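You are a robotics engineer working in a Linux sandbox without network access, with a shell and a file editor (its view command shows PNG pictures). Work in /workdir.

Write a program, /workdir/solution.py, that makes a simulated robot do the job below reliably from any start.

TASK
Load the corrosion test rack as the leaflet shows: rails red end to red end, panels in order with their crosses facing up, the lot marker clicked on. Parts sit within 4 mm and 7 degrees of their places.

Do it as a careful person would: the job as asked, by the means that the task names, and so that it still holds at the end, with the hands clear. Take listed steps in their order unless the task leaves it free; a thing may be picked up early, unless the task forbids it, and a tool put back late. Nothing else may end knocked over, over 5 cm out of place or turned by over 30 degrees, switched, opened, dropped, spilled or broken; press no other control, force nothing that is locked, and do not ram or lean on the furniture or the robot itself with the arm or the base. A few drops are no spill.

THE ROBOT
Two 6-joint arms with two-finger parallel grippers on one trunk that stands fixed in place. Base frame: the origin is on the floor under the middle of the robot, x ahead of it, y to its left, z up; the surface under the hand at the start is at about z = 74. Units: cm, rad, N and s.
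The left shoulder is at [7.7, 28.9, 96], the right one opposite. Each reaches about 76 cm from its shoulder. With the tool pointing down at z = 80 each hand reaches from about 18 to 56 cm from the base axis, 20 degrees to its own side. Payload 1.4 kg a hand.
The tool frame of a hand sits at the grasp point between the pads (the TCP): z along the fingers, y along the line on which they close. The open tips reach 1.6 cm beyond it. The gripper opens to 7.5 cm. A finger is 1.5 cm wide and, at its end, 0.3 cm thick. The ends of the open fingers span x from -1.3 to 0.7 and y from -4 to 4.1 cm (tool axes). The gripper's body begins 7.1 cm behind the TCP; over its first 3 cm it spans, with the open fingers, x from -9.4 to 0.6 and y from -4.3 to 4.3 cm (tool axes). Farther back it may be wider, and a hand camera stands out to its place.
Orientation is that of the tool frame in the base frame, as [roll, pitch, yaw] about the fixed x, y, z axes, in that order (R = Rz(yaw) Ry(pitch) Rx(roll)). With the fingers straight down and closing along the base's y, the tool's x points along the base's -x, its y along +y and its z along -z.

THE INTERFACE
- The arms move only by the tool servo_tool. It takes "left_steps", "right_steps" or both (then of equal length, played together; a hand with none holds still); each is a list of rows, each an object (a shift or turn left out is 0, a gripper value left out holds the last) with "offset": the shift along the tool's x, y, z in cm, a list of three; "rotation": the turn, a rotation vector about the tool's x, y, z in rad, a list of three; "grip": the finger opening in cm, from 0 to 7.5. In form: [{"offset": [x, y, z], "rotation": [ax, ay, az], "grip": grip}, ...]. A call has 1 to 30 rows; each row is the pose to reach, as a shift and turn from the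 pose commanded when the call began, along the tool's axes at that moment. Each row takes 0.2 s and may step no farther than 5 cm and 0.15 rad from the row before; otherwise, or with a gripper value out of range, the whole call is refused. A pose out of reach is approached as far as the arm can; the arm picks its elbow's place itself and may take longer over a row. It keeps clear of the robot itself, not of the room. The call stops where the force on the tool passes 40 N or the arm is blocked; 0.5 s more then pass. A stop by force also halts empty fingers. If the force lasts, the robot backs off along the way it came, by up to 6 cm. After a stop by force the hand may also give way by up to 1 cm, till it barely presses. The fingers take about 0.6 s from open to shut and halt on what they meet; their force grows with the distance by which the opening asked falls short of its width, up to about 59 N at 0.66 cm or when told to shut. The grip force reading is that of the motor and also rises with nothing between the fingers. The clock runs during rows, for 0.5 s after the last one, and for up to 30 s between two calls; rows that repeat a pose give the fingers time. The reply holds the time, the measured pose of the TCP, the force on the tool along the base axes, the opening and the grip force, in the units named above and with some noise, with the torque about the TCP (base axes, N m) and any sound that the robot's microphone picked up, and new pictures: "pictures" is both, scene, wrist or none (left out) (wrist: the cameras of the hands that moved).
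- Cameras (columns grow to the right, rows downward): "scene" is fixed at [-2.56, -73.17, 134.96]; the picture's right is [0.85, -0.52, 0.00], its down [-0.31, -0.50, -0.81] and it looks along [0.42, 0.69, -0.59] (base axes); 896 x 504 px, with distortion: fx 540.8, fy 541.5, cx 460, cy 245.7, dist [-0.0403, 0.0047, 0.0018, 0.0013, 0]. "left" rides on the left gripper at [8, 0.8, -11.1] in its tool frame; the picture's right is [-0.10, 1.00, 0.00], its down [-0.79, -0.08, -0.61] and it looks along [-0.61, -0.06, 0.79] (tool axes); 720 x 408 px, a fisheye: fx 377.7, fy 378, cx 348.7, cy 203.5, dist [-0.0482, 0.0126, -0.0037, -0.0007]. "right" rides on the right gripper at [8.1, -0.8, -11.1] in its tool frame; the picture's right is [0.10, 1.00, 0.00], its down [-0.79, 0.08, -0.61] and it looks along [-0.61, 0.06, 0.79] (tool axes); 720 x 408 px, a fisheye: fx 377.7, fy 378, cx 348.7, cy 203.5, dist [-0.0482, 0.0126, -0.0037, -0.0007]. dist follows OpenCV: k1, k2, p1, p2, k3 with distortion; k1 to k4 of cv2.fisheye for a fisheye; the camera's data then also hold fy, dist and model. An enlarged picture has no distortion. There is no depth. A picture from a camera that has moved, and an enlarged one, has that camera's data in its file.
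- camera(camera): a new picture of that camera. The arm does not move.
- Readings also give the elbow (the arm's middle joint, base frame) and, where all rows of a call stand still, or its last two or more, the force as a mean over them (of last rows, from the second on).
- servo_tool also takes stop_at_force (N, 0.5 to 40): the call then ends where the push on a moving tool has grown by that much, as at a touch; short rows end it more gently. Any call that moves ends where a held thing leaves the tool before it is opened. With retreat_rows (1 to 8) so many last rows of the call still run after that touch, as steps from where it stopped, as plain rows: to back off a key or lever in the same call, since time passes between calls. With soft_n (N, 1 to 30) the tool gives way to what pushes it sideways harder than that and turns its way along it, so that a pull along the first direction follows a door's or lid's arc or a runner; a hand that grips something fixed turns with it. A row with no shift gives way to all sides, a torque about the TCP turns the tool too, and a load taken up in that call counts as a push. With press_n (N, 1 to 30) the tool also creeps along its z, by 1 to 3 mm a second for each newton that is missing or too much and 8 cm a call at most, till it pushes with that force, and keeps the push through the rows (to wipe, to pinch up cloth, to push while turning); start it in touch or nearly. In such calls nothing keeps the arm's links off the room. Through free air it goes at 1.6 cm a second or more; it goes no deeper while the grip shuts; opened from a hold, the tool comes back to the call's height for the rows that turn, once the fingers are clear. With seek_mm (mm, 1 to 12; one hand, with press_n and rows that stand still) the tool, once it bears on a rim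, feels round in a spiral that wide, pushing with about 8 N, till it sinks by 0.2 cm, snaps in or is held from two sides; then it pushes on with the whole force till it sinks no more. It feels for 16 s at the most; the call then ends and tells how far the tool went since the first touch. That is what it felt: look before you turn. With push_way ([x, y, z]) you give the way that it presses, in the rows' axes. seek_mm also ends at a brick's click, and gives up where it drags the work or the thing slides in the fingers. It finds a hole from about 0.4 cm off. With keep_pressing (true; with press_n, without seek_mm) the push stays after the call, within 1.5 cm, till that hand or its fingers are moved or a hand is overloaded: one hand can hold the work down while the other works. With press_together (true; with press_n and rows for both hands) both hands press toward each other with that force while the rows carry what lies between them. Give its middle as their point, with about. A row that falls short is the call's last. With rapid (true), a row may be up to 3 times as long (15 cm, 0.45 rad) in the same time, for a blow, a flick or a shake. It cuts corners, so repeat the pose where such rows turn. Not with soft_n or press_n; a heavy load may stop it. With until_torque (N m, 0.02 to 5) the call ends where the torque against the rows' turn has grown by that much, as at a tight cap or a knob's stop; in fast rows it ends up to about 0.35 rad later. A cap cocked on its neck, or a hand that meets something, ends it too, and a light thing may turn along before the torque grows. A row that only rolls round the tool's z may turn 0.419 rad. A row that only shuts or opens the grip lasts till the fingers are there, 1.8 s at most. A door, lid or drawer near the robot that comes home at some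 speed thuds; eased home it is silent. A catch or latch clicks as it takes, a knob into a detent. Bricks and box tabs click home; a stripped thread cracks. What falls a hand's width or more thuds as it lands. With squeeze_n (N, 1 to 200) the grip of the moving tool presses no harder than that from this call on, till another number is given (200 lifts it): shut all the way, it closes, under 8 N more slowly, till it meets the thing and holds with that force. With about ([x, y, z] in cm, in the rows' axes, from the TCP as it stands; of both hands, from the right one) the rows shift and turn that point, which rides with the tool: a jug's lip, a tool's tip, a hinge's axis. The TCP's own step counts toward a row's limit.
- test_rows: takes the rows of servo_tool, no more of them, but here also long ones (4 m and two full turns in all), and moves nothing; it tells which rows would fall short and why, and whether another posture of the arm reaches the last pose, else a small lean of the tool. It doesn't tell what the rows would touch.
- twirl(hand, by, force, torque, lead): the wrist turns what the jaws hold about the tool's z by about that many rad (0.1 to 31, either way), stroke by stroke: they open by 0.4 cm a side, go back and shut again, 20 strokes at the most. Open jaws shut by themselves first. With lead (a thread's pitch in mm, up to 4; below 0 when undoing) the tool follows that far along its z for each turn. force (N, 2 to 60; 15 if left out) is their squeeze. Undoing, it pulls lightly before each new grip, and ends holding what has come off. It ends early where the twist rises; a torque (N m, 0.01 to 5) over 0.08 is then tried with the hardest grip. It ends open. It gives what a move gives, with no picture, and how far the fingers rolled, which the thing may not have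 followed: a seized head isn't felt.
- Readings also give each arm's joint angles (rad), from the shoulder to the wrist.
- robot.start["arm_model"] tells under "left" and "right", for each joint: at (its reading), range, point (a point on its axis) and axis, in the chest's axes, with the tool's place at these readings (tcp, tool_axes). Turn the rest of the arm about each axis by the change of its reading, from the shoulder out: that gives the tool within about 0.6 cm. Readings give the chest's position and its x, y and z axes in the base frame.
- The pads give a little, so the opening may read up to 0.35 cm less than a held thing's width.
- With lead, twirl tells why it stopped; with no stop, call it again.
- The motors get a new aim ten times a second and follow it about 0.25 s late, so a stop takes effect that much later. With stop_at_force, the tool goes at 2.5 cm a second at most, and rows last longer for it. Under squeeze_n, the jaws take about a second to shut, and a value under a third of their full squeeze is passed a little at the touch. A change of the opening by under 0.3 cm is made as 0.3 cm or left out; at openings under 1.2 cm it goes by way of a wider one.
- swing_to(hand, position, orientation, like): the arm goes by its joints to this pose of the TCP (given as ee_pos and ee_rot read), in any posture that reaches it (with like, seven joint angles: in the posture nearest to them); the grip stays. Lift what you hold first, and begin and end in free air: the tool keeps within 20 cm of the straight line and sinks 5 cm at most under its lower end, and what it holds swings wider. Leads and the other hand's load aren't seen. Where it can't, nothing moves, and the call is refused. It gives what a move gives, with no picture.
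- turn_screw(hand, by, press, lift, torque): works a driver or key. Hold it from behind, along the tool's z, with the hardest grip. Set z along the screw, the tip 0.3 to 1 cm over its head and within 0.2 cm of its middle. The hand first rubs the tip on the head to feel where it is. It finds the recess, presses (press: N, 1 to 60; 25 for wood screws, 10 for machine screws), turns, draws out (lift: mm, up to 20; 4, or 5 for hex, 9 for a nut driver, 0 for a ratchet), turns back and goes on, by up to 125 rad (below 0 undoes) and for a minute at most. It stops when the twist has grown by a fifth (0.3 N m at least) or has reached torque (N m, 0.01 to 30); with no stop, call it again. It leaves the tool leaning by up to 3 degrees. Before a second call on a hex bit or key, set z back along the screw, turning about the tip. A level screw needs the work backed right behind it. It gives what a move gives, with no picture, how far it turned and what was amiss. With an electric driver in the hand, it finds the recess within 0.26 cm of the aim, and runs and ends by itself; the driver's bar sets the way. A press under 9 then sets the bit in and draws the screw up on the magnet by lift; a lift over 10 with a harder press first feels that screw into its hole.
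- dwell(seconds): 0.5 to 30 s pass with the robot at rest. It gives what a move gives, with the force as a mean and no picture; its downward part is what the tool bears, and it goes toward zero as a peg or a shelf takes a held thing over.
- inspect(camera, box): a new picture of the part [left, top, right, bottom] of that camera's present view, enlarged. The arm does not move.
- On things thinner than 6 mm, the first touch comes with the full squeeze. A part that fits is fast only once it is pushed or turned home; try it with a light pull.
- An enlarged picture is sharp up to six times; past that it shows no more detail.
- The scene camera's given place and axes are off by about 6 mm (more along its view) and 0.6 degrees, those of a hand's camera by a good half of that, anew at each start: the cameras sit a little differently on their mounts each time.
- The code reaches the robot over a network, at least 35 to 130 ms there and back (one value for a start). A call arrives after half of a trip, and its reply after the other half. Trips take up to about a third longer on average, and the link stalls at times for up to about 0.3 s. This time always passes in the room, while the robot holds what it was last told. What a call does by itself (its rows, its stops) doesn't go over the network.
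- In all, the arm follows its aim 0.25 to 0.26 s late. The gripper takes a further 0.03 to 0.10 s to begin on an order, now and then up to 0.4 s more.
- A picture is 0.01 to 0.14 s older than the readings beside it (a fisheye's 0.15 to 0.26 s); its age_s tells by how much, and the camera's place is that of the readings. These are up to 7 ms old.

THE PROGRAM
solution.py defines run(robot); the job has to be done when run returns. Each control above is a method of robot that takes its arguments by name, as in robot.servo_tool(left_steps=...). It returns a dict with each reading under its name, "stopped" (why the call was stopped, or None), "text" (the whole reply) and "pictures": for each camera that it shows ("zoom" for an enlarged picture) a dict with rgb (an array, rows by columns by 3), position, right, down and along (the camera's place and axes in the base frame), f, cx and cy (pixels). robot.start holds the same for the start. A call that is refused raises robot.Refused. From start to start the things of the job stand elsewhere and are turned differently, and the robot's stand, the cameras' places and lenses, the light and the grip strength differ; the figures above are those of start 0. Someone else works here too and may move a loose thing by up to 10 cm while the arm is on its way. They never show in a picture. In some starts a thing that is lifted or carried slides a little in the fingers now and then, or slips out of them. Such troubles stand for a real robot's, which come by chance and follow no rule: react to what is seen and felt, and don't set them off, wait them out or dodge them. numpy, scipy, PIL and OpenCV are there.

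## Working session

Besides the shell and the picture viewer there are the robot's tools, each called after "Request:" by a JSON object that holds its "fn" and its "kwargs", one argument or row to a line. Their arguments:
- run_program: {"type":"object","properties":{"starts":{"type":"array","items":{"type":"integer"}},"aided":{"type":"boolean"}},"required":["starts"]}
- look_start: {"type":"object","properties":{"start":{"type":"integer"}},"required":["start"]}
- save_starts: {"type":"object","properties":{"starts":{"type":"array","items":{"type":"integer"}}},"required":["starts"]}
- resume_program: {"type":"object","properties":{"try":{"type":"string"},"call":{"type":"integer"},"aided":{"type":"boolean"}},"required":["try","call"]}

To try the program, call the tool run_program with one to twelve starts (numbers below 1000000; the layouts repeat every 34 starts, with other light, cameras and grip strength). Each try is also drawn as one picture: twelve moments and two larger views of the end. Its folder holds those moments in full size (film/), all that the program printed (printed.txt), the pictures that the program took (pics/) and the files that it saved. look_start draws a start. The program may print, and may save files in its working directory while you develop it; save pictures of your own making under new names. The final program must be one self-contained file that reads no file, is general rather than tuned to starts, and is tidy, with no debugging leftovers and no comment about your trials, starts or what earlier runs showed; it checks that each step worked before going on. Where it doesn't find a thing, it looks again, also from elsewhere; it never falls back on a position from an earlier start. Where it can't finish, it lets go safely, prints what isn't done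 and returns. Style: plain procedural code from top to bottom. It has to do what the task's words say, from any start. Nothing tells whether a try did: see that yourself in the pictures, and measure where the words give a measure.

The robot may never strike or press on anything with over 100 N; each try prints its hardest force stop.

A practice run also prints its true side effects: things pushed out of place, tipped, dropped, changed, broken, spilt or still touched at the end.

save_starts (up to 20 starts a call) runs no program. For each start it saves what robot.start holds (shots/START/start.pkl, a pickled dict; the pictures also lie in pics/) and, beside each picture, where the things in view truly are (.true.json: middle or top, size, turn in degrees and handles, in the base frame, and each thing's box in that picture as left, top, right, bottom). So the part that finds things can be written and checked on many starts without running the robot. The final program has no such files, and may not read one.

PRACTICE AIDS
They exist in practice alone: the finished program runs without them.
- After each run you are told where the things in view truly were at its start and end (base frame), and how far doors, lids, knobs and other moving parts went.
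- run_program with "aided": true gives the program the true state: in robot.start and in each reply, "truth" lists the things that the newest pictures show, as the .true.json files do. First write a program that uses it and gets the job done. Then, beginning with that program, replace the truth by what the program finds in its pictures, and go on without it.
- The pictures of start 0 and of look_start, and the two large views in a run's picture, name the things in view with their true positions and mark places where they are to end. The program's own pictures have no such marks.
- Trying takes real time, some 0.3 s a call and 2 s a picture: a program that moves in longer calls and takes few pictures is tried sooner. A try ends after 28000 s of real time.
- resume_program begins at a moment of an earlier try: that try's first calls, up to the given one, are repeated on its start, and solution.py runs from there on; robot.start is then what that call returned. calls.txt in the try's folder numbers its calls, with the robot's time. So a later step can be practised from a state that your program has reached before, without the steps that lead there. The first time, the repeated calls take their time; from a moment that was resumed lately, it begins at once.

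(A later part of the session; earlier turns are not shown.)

Request:
{"fn": "resume_program", "kwargs": {
  "try": "027_start63",
  "call": 403
}}

```text
start 63: the program ran to its end; ended at 1046 s after 296 calls; force stops 0; side effects: none; picture: runs/029_start63/film.png
truly, at the start (base frame, cm): panel rack base middle [41.5, -9.0, 77.4], turned -90.0 degrees; slotted rail middle [32.0, -9.0, 76.7], turned -90.0 degrees; slotted rail middle [58.6, -10.3, 74.4], turned 98.0 degrees; zinc plated test panel middle [42.5, -36.0, 78.9], turned 180.0 degrees; copper plated test panel middle [49.5, 10.0, 78.9], turned 0.0 degrees; black oxide test panel middle [49.5, -28.0, 78.9], turned 180.0 degrees; blue painted test panel middle [42.5, 18.0, 78.9], turned 180.0 degrees; yellow painted test panel middle [35.5, -28.0, 78.9], turned 0.0 degrees; green painted test panel middle [35.5, 10.0, 78.9], turned 180.0 degrees; lot marker middle [27.7, -39.2, 76.1], turned 73.0 degrees; corrosion test kit board middle [39.5, -9.0, 75.3], turned -90.0 degrees; red banana plug middle [50.2, 29.5, 74.6], turned -90.0 degrees; red banana plug middle [50.2, 33.5, 74.6], turned -90.0 degrees; yellow banana plug middle [50.2, 38.0, 74.6], turned -90.0 degrees; yellow banana plug middle [50.2, 42.0, 74.6], turned -90.0 degrees
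truly, at the end (base frame, cm): panel rack base middle [41.5, -9.0, 77.4], turned -90.0 degrees; slotted rail middle [43.0, -9.1, 78.2], turned -90.0 degrees; slotted rail middle [40.0, -9.1, 78.2], turned -90.0 degrees; zinc plated test panel middle [41.5, -0.9, 81.5], turned -90.0 degrees; copper plated test panel middle [41.6, -3.8, 81.5], turned -90.0 degrees; black oxide test panel middle [41.6, -6.7, 81.5], turned -90.0 degrees; blue painted test panel middle [41.3, -9.6, 81.5], turned -90.0 degrees; yellow painted test panel middle [41.6, -12.5, 81.5], turned -90.0 degrees; green painted test panel middle [41.6, -15.4, 81.5], turned -90.0 degrees; lot marker middle [41.5, -20.4, 79.9], turned -117.0 degrees; yellow banana plug middle [50.2, 42.0, 74.6], turned -90.0 degrees; yellow banana plug middle [50.2, 38.0, 74.6], turned -90.0 degrees; red banana plug middle [50.2, 33.5, 74.6], turned -90.0 degrees
setback yellow there is no way to bring the yellow to its place
setback yellow there is no way to bring the yellow to its place
```

```bash
cd /workdir && ls && wc -l src/*.py && cat build.py && cat dev/drop.py && ls runs | tail -20
```

```text
build.py
crop
dev
ev
lay.py
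layouts.txt
lg
my
pics
runs
shots
sm
sn
solution.py
src
start0
    90 src/10_head.py
   119 src/20_shapes.py
   156 src/30_arm.py
   254 src/40_motion.py
   227 src/50_vision.py
   336 src/60_find.py
   348 src/70_plan.py
   256 src/75_look.py
   391 src/80_job.py
  2177 total
import glob,sys,re
mode=sys.argv[1] if len(sys.argv)>1 else 'dbg'
src=''.join(open(f).read() for f in sorted(glob.glob('/workdir/src/*.py')))
if mode=='final': src=''.join(l for l in src.splitlines(True) if '#DBG' not in l)
else: src+='\n'+open('/workdir/dev/dbg.py').read()+''.join('\n'+open(f).read() for f in sys.argv[2:])
compile(src,'solution.py','exec')
open('/workdir/solution.py','w').write(src);print(len(src.splitlines()),'lines')
_follow = follow
_DR = dict(done=set(), gone=0, rng=None, at=None)
def follow(hand, path, share=0.1, **options):
    load = load_of(hand)
    if _DR['rng'] is None: _DR['rng'] = np.random.default_rng(int(abs(STATE['robot'].start['left_joint angles'][0]) * 1e3) + int(STATE['robot'].start['pictures']['scene']['rgb'].sum() % 1000) if STATE['robot'].start.get('pictures') else 1)
    if load and load != 'base' and load not in _DR['done'] and load in DROPS:
        if _DR['at'] is None: _DR['at'], _DR['gone'] = _DR['rng'].uniform(2.5, 16), 0
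        here = ARMS[hand]['order']
        for k, pose in enumerate(path):
            _DR['gone'] += apart(here, pose)[0]; here = pose
            if _DR['gone'] > _DR['at']:
                rows = rows_for(hand, np.array(path[:k + 1] if k < 28 else path[:28]))
                for r in rows[-1:]: r['grip'] = min(7.5, THINGS[load]['width'] + 0.35)
                note(STATE['robot'].servo_tool(**{hand + '_steps': rows + rows[-1:] * 2}))
                ARMS[hand]['order'] = ARMS[hand]['read']
                set_grip(hand, THINGS[load]['width'] + 1.5, 4); set_grip(hand, 0, 4)
                log('DROP', load, _DR['at']); print('DROP', load, round(_DR['at'], 1))
                _DR['done'].add(load); _DR['at'] = None
                if is_empty(hand, THINGS[load]['width']): lose(load)
                raise Stuck('still held')
    return _follow(hand, path, share, **options)
DROPS = set(ORDER)
023_start58
023_start59
023_start61
023_start62
023_start66
023_start67
023_start81
023_start85
024_start85
025_start24
027_start119
027_start37
027_start39
027_start56
027_start57
027_start63
027_start89
027_start92
028_start63
029_start63
```

```bash
cd /workdir && grep -E 'dragged|STEP|SETBACK' runs/029_start63/log.txt | cut -c1-220 | head -60
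```

```text
 627.2 STEP press yellow right 3 0.5
 645.5 dragged [-1.19 -1.61 -0.  ] [-0.53 -1.19 -0.38] [ 3.4  9.  22.4]
 648.7 SETBACK there is no way to bring the yellow to its place
 670.3 STEP press yellow right 3 0.51
 685.4 dragged [-1.67 -1.14 -0.  ] [-0.79 -0.79 -0.4 ] [ 3.1  5.9 20.8]
 688.6 SETBACK there is no way to bring the yellow to its place
 711.1 STEP yellow pick right 7.41 5.0 [ 1.    0.    0.   -1.41  0.    1.1 ]
 747.7 STEP yellow hand over right 7.91 0.3 [ 0.    0.26 -0.97  0.   -0.18  7.09]
 829.0 STEP yellow place left 0.23 None 
 877.6 STEP green pick left 0.46 0.3 [ 0.    0.5  -0.87  0.   -0.35  7.01]
 900.1 STEP green place left 0.16 None 
 937.0 STEP marker pick right 0.94 1.8 [ 0.88  0.   -0.47 -0.98  0.    0.67]
 967.0 STEP marker place right 0.23 None 
1018.1 STEP press marker right 3 0.17
```

```bash
cd /workdir && cat src/10_head.py src/20_shapes.py src/30_arm.py
```

```text
"""Loads the corrosion test rack: two rails, six panels and the lot marker.

The program keeps a 3-D model of the kit and fits its edges to the pictures. That tells where
the things lie, where a hand truly is and how a part sits in the fingers. Grasps and paths are
chosen against the same model. Lengths are in cm; a pose is a 4 x 4 matrix.
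"""
from itertools import islice

import cv2
import numpy as np
from numpy.linalg import inv, norm
from scipy.optimize import linear_sum_assignment
from scipy.spatial import ConvexHull
from scipy.spatial.transform import Rotation

HANDS = ('left', 'right')
OTHER = {'left': 'right', 'right': 'left'}
PANELS = ('zinc', 'copper', 'black', 'blue', 'yellow', 'green')  # from the red end, as in the leaflet
RAILS = ('first rail', 'second rail')
ORDER = RAILS + PANELS + ('marker',)
TABLE_Z, BOARD_Z = 74.0, 75.2
X, Y, Z = np.eye(3)

STATE = {}   # the robot, the scene camera and other things that are learned as the job goes on
ARMS = {}    # for each hand: its readings, what it holds and how far the readings are off
THINGS = {}  # for each thing that has been found: its kind, its pose and the hand that holds it
CACHE = {}
RANDOM = np.random.default_rng(0)


# ---------------------------------------------------------------- poses

def frame(shift=(0, 0, 0), turn=(0, 0, 0)):
    """A pose from a shift and a rotation vector; either may be a stack."""
    shift, turn = np.broadcast_arrays(np.asarray(shift, float), np.asarray(turn, float))
    pose = np.zeros(shift.shape[:-1] + (4, 4))
    pose[..., :3, :3] = Rotation.from_rotvec(turn.reshape(-1, 3).copy()).as_matrix().reshape(shift.shape + (3,))
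    pose[..., :3, 3] = shift
    pose[..., 3, 3] = 1
    return pose


def from_axes(y, z, origin):
    pose = np.eye(4)
    pose[:3] = np.column_stack([np.cross(y, z), y, z, origin])
    return pose


def turn_of(pose):
    return Rotation.from_matrix(pose[..., :3, :3].reshape(-1, 3, 3)).as_rotvec().reshape(pose.shape[:-2] + (3,))


def apply(pose, points):
    return np.asarray(points, float) @ np.swapaxes(pose[..., :3, :3], -1, -2) + pose[..., None, :3, 3]


def shifted(pose, shift):
    return frame(shift) @ pose


def moved(pose, change):
    """The pose after a shift and a turn about its own origin, both in base axes."""
    new = frame(turn=change[..., 3:]) @ pose
    new[..., :3, 3] = pose[..., :3, 3] + change[..., :3]
    return new


def change_of(old, new):
    return np.concatenate([new[..., :3, 3] - old[..., :3, 3], turn_of(new @ inv(old))], -1)


def apart(one, other):
    """The distance and the angle between two poses."""
    change = change_of(one, other)
    return norm(change[..., :3], axis=-1), norm(change[..., 3:], axis=-1)


def unit(vectors):
    return vectors / np.maximum(norm(vectors, axis=-1, keepdims=True), 1e-9)


def in_parts(work, stack, size=400):
    """Works through a long stack part by part, which takes little memory."""
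    return np.concatenate([work(stack[first:first + size]) for first in range(0, len(stack), size)])


def cached(key, make):
    if key not in CACHE:
        CACHE[key] = make()
    return CACHE[key]


# ---------------------------------------------------------------- shapes
# A shape is a list of convex solids, each with its paint. Base and rail have their red end at -x,
# a panel has its cross at +x, and the marker has its hole at -z.

LEAN, SAG = np.radians(20), np.radians(2.3)  # of a slot, and of a panel that rests in it beyond that
SLOTS = -7.381 + 2.897 * np.arange(6)  # along a rail, at its top
SLOT_FLOOR, RACK_FLOOR, RACK_TOP, PEG_X = 1.34, 1.55, 3.4, 11.4
PANEL_HOLDERS = ((3, -27), (10, 19), (10, -19), (3, 27), (-4, -19), (-4, 19))  # on the board
RAIL_HOLDERS = (-7.5, 11.5)
FINGER = ((1.46, -0.67, 0.54, 0.0, 0.29), (-1.24, -2.93, 0.65, 0.06, 0.74), (-5.5, -7.24, 0.6, 0.45, 2.5))


def block(x0, x1, y0, y1, z0, z1):
    return [(x, y, z) for x in (x0, x1) for y in (y0, y1) for z in (z0, z1)]


def lathe(x, y, rings, sides=16):
    return [(x + r * np.cos(a), y + r * np.sin(a), z) for r, z in rings for a in np.arange(sides) * 2 * np.pi / sides]


def holder_solids(x, y, outer, inner, height):
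    walls = [block(x + s * inner[0], x + s * outer[0], y - outer[1], y + outer[1], 0, height) for s in (-1, 1)]
    walls += [block(x - inner[0], x + inner[0], y + s * inner[1], y + s * outer[1], 0, height) for s in (-1, 1)]
    return [(wall, 'white') for wall in walls]


def board_solids():
    solids = [(block(-16, 16, -35, 35, TABLE_Z - BOARD_Z, 0), 'wood')]
    for x, y in PANEL_HOLDERS:
        solids += holder_solids(x, y, (0.703, 3.103), (0.178, 2.56), 1.42)
    for x in RAIL_HOLDERS:
        solids += holder_solids(x, 0, (0.882, 10.48), (0.469, 10.07), 0.72)
    return solids


def base_solids():
    low, top, edge = RACK_FLOOR, RACK_TOP, RACK_TOP - 0.15
    teeth = [[(t * y, z) for t in (-1, 1) for y, z in ((1.063, low), (1.063, edge), (0.92, top))]]
    teeth += [[(t * y, z) for y, z in ((3.275, low), (3.275, top), (2.08, top), (1.937, edge), (1.937, low))]
              for t in (-1, 1)]
    solids = [(block(-12.467, 12.467, -3.275, 3.275, 0.95, low), 'grey'),
              (lathe(PEG_X, 0, ((0.4, top), (0.4, 4.3), (0.3, 4.4))), 'grey')]
    for s, paint in ((-1, 'red'), (1, 'grey')):
        solids.append((block(s * 10.067, s * 12.467, -3.275, 3.275, low, top), paint))
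        solids += [([(s * x, y, z) for x in (9.186, 10.067) for y, z in tooth], paint) for tooth in teeth]
        solids.append((block(-9.186, 9.186, s * 2.778, s * 3.275, low, top), 'grey'))
        solids += [(lathe(s * 11.43, y, ((0.77, 0), (0.77, 0.95)), 12), 'grey') for y in (-2.42, 2.42)]
    return solids


def rail_solids():
    def wall(slot, side):
        return [(slot + (3 - z) * np.tan(LEAN) + side * half, z) for half, z in ((0.2, SLOT_FLOOR), (0.2, 2.84), (0.33, 3))]

    starts = [[(-10, SLOT_FLOOR), (-10, 3)]] + [wall(slot, 1) for slot in SLOTS]
    ends = [wall(slot, -1) for slot in SLOTS] + [[(10, SLOT_FLOOR), (10, 3)]]
    teeth = [[(x, y, z) for x, z in start + end for y in (-0.4, 0.4)] for start, end in zip(starts, ends)]
    return [(teeth[0], 'red')] + [(solid, 'white') for solid in teeth[1:] + [block(-10, 10, -0.4, 0.4, 0, SLOT_FLOOR)]]


def finger_solids(opening):
    solids = []
    for s in (-1, 1):
        cuts = [block(x0, x1, s * (opening / 2 + y0), s * (opening / 2 + y1), z, z)[::2] for z, x0, x1, y0, y1 in FINGER]
        solids += [(cuts[0] + cuts[1], 'dark'), (cuts[1] + cuts[2], 'dark')]
    return solids


def palm_solids(opening):
    roots = [block(-9.4, 0.9, s * (opening / 2 - 0.1), s * (opening / 2 + 2.7), -7.2, -5.4) for s in (-1, 1)]
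    return [(solid, 'dark') for solid in roots + [block(-9.4, 0.6, -5, 5, -10, -6.7)]]


SOLIDS = {
    'board': board_solids,
    'base': base_solids,
    'rail': rail_solids,
    'fingers': finger_solids,
    'palm': palm_solids,
    'panel': lambda: [(block(-0.15, 0.15, -2.5, 2.5, 0, 7.5), 'coat')],
    'marker': lambda: [(lathe(0, 0, ((0.84, -1.3), (0.9, -1.24), (0.9, 1.24), (0.84, 1.3)), 24), 'orange')],
    'leaflet': lambda: [([(x + d, y, z) for x, z in ((0, 0), (14.6, 26.5)) for d in (0, 0.2) for y in (-21, 21)], 'paper')],
    'chest': lambda: [(block(-7.7, 17, -43.5, 43.5, 80, 86), 'dark'), (lathe(-5, 0, ((3, 86), (3, 170)), 8), 'dark')],
    'link': lambda length, radius: [(lathe(0, 0, ((radius, -radius), (radius, length + radius)), 8), 'dark')],
}


def shape(kind, *sizes):
    """The solids of a kind of thing as sets of planes, and points along their edges."""
    def make():
        solids, points, ways = [], [], []
        for corners, paint in SOLIDS[kind](*sizes):
            corners = np.array(corners, float)
            hull = ConvexHull(corners)
            same = np.abs(hull.equations[:, None] - hull.equations).max(-1) < 1e-3
            planes = hull.equations[~np.tril(same, -1).any(1)]
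            middle = corners.mean(0)
            solids.append(dict(planes=planes, paint=paint, middle=middle, radius=norm(corners - middle, axis=1).max()))
            corners = corners[hull.vertices]
            on = (np.abs(corners @ planes[:, :3].T + planes[:, 3]) < 2e-3).astype(int)
            for a, b in corners[np.argwhere(np.triu(on @ on.T >= 2, 1))]:
                length = norm(b - a)
                count = max(1, int(length / (0.22 * max(1, np.sqrt(length / 5)))))
                points += [a + (b - a) * (k + 0.5) / count for k in range(count)]
                ways += [(b - a) / length] * count
        return dict(solids=solids, points=np.array(points), ways=np.array(ways))
    return cached(('shape', kind) + sizes, make)


def seat_pose(name, side=1):
    """Where a part belongs, in the frame of the base."""
    if name in RAILS:
        return frame((0, 1.5 * side, RACK_FLOOR))
    if name in PANELS:
        foot = SLOT_FLOOR + 0.05
        return frame((SLOTS[PANELS.index(name)] + (3 - foot) * np.tan(LEAN), 0, RACK_FLOOR + foot), -LEAN * Y)
    return frame((PEG_X, 0, RACK_TOP + 1.3))


# ---------------------------------------------------------------- arm geometry and clearance

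SIDE = {'left': 1.0, 'right': -1.0}
LOWEST = np.array([-2.583, -1.535, 0.035, -1.535, 0.035, -2.059])
HIGHEST = np.array([3.019, 2.059, 3.054, 1.535, 3.106, 2.059])
SHOULDER_OUT, UPPER_ARM, FOREARM, ELBOW_BEND, WRIST, TOOL_LENGTH, TOOL_OFFSET = 2.0, 26.4, 25.22, 0.2404, 7.39, 16.65, 4.4


def arm_axis(hand):
    return np.array([6.0, 30.0 * SIDE[hand], 96.0])


def in_plane(azimuth, angle):
    """The direction at an angle from upright, in the plane of an arm."""
    return np.stack([np.sin(angle) * np.cos(azimuth), np.sin(angle) * np.sin(azimuth), np.cos(angle)], -1)


def forward(hand, joints):
    """The tool's pose, the places of shoulder, elbow, wrist and hub, and the axis of the hub."""
    q, side = np.moveaxis(np.asarray(joints, float), -1, 0), SIDE[hand]
    azimuth, pitch = -side * q[0], q[1] + q[2] + q[3]
    shoulder = arm_axis(hand) + SHOULDER_OUT * in_plane(azimuth, 0 * pitch + np.pi / 2)
    elbow = shoulder + UPPER_ARM * in_plane(azimuth, q[1])
    wrist = elbow + FOREARM * in_plane(azimuth, q[1] + q[2] - ELBOW_BEND)
    along, inward = in_plane(azimuth, pitch), in_plane(azimuth, pitch + np.pi / 2)
    across, hub = np.cross(along, inward), wrist + WRIST * along
    swing, roll = (side * (q[4] - np.pi / 2))[..., None], (-side * q[5])[..., None]
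    z = np.cos(swing) * along + np.sin(swing) * across
    x = np.cos(roll) * inward + np.sin(roll) * np.cross(z, inward)
    pose = np.zeros(pitch.shape + (4, 4))
    pose[..., :3, :] = np.stack([x, np.cross(z, x), z, hub + TOOL_LENGTH * z + TOOL_OFFSET * x], -1)
    pose[..., 3, 3] = 1
    return pose, (shoulder, elbow, wrist, hub, inward)


def solve(hand, pose):
    """The joint angles for a tool pose, and the room left to the nearest limit (below 0: out of reach)."""
    side, x, z = SIDE[hand], pose[..., :3, 0], pose[..., :3, 2]
    hub = pose[..., :3, 3] - TOOL_LENGTH * z - TOOL_OFFSET * x - arm_axis(hand)
    azimuth = np.arctan2(hub[..., 1], hub[..., 0])
    outward = in_plane(azimuth, 0 * azimuth + np.pi / 2)
    swing = np.arcsin(np.clip((z * np.cross(Z, outward)).sum(-1), -1, 1))
    pitch = np.arctan2((z * outward).sum(-1), z[..., 2]) % (2 * np.pi)
    out = np.hypot(hub[..., 0], hub[..., 1]) - SHOULDER_OUT - WRIST * np.sin(pitch)
    up = hub[..., 2] - WRIST * np.cos(pitch)
    span = np.hypot(out, up)
    bend = np.arccos(np.clip((span ** 2 - UPPER_ARM ** 2 - FOREARM ** 2) / (2 * UPPER_ARM * FOREARM), -1, 1))
    lift = np.arctan2(out, up) - np.arctan2(FOREARM * np.sin(bend), UPPER_ARM + FOREARM * np.cos(bend))
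    inward = in_plane(azimuth, pitch + np.pi / 2)
    roll = np.arctan2((x * np.cross(z, inward)).sum(-1), (x * inward).sum(-1))
    elbow = bend + ELBOW_BEND
    joints = np.stack([-side * azimuth, lift, elbow, pitch - lift - elbow, np.pi / 2 + side * swing, -side * roll], -1)
    return joints, np.minimum(np.minimum(joints - LOWEST, HIGHEST - joints).min(-1), 0.1 * (UPPER_ARM + FOREARM - span))


def hand_balls(opening):
    """Balls (x, y, z, radius) that cover a hand, with more margin the farther they are from the tips."""
    def make():
        balls, z, cuts = [], FINGER[0][0] - 0.17, np.array(FINGER[::-1]).T
        while z > -7:
            x0, x1, y0, y1 = (np.interp(z, cuts[0], row) for row in cuts[1:])
            r = (y1 - y0) / 2
            for x in np.linspace(x0 + r, x1 - r, min(4, int((x1 - x0) / (2 * r)) + 1)):
                balls += [(x, s * (opening / 2 + y0 + r), z, 1.1 * r + 0.02) for s in (-1, 1)]
            z -= max(2.2 * r, 0.5)
        balls += [(x, y, -8.4, 2.1) for x in np.linspace(-8, -0.8, 4) for y in np.linspace(-3.6, 3.6, 4)]
        balls += [(-8.6, y, -7, 1.6) for y in np.linspace(-3.6, 3.6, 6)]
        balls += [(-TOOL_OFFSET, 0, z, 3.7) for z in (-12, -15, -18)]
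        return np.array(balls + [(8.8, 0, -12.1, 2.8), (5, 0, -12.8, 1.8), (1.5, 0, -13, 2)])
    return cached(('hand', round(opening, 1)), make)


def part_balls(kind, hold):
    """Balls that cover a part, in the frame that holds it."""
    if kind == 'rail':
        balls = [(x, 0, z, 0.45) for x in np.linspace(-9.6, 9.6, 13) for z in (0.4, 2.6)]
    elif kind == 'panel':
        balls = [(0, y, z, 0.25) for y in np.linspace(-2.35, 2.35, 4) for z in np.linspace(0.15, 7.35, 6)]
    elif kind == 'base':
        balls = [(x, y, z, 0.8) for x in np.linspace(-11.7, 11.7, 13) for y in (-2.5, 2.5) for z in (0.8, 2.6)]
    else:
        balls = [(0, 0, z, 1.0) for z in (-0.5, 0.5)]
    balls = np.array(balls)
    return np.column_stack([apply(hold, balls[:, :3]), balls[:, 3]])


def arm_balls(hand, joints, balls):
    """The given balls of a hand and those of its arm, in the base frame."""
    tool, (shoulder, elbow, wrist, hub, inward) = forward(hand, joints)
    links = [(shoulder + (elbow - shoulder) * t, 6) for t in (0.5, 0.75, 1)]
    links += [(elbow + (wrist - elbow) * t, 5) for t in (0.25, 0.5, 0.75, 1)]
    links += [(hub - 5 * inward, 4.2), ((hub + wrist) / 2 - 4 * inward, 4.2)]
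    centres = np.concatenate([apply(tool, balls[:, :3]), np.stack([centre for centre, _ in links], -2)], -2)
    return centres.astype(np.float32), np.concatenate([balls[:, 3], [r for _, r in links]]).astype(np.float32)


BOXES = {
    'board': [(-16, 16, -35, 35, -2, 0)] + [(x - 0.7, x + 0.7, y - 3.1, y + 3.1, 0, 1.42) for x, y in PANEL_HOLDERS]
    + [(x - 0.88, x + 0.88, -10.5, 10.5, 0, 0.72) for x in RAIL_HOLDERS],
    'base': [(-12.5, 12.5, -3.3, 3.3, 0, RACK_FLOOR), (11, 11.8, -0.4, 0.4, 0, 4.4),
             (-12.5, -9.2, -3.3, 3.3, 0, RACK_TOP), (9.2, 12.5, -3.3, 3.3, 0, RACK_TOP),
             (-12.5, 12.5, -3.3, -2.78, 0, RACK_TOP), (-12.5, 12.5, 2.78, 3.3, 0, RACK_TOP)],
    'rail': [(-10, 10, -0.4, 0.4, 0, 3)],
    'panel': [(-0.15, 0.15, -2.5, 2.5, 0, 7.5)],
    'marker': [(-0.9, 0.9, -0.9, 0.9, -1.3, 1.3)],
}


def boxes_of(kind, pose):
    """Boxes that cover a thing, each as a pose and half sizes."""
    if kind == 'leaflet':
        return [(pose @ frame(turn=0.504 * Y) @ frame((5, 0, 15)), np.array([5.2, 21.5, 15.8]))]
    spans = np.array(BOXES[kind], float).reshape(-1, 3, 2)
    return [(pose @ frame(span.mean(1)), np.ptp(span, axis=1) / 2) for span in spans]


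def obstacles(skip=()):
    boxes = [(frame((0, 0, TABLE_Z - 50)), np.array([200, 200, 50])),
             (frame((4.6, 0, 83)), np.array([12.8, 44, 3.6])), (frame((-5, 0, 130)), np.array([4, 4, 45]))]
    for name, thing in THINGS.items():
        if name not in skip and not thing['hand']:
            boxes += boxes_of(thing['kind'], thing['pose'])
    return boxes + STATE.get('last seen', [])


def box_gaps(centres, radii, boxes, far=4.0):
    """For each set of balls, the gap to the nearest box, up to a limit."""
    gaps = np.full(centres.shape[:-2], far)
    low, high = centres.reshape(-1, 3).min(0) - far - radii.max(), centres.reshape(-1, 3).max(0) + far + radii.max()
    for pose, half in boxes:
        reach = np.abs(pose[:3, :3]) @ half
        if (pose[:3, 3] + reach > low).all() and (pose[:3, 3] - reach < high).all():
            pose = pose.astype(np.float32)
            out = np.abs((centres - pose[:3, 3]) @ pose[:3, :3]) - half.astype(np.float32)
            inside = np.minimum(np.maximum(np.maximum(out[..., 0], out[..., 1]), out[..., 2]), 0)
            np.maximum(out, 0, out=out)
            gaps = np.minimum(gaps, (np.sqrt(np.einsum('...i,...i', out, out)) + inside - radii).min(-1))
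    return gaps


def arm_gaps(hand, joints, balls, boxes):
    """The gap between an arm and the boxes, or between its hand and its own shoulder if that is less."""
    centres, radii = arm_balls(hand, joints, balls)
    gaps = box_gaps(centres, radii, boxes)
    for own in (arm_axis(hand) - 5 * Z, arm_axis(hand) + Z, (centres[..., -9:-8, :] + arm_axis(hand)) / 2, centres[..., -9:-8, :]):
        gaps = np.minimum(gaps, (norm(centres[..., :-9, :] - np.float32(own), axis=-1) - radii[:-9]).min(-1) - 6)
    return gaps


def ball_gaps(one, other):
    """The gap between two sets of balls, each given as centres and radii; the first may be a stack."""
    a, b = one[0] - other[0][0], other[0] - other[0][0]
    squares = (a * a).sum(-1)[..., None] + (b * b).sum(-1) - 2 * a @ b.T
    return ((np.sqrt(np.maximum(squares, 0)) - other[1]).min(-1) - one[1]).min(-1)
```

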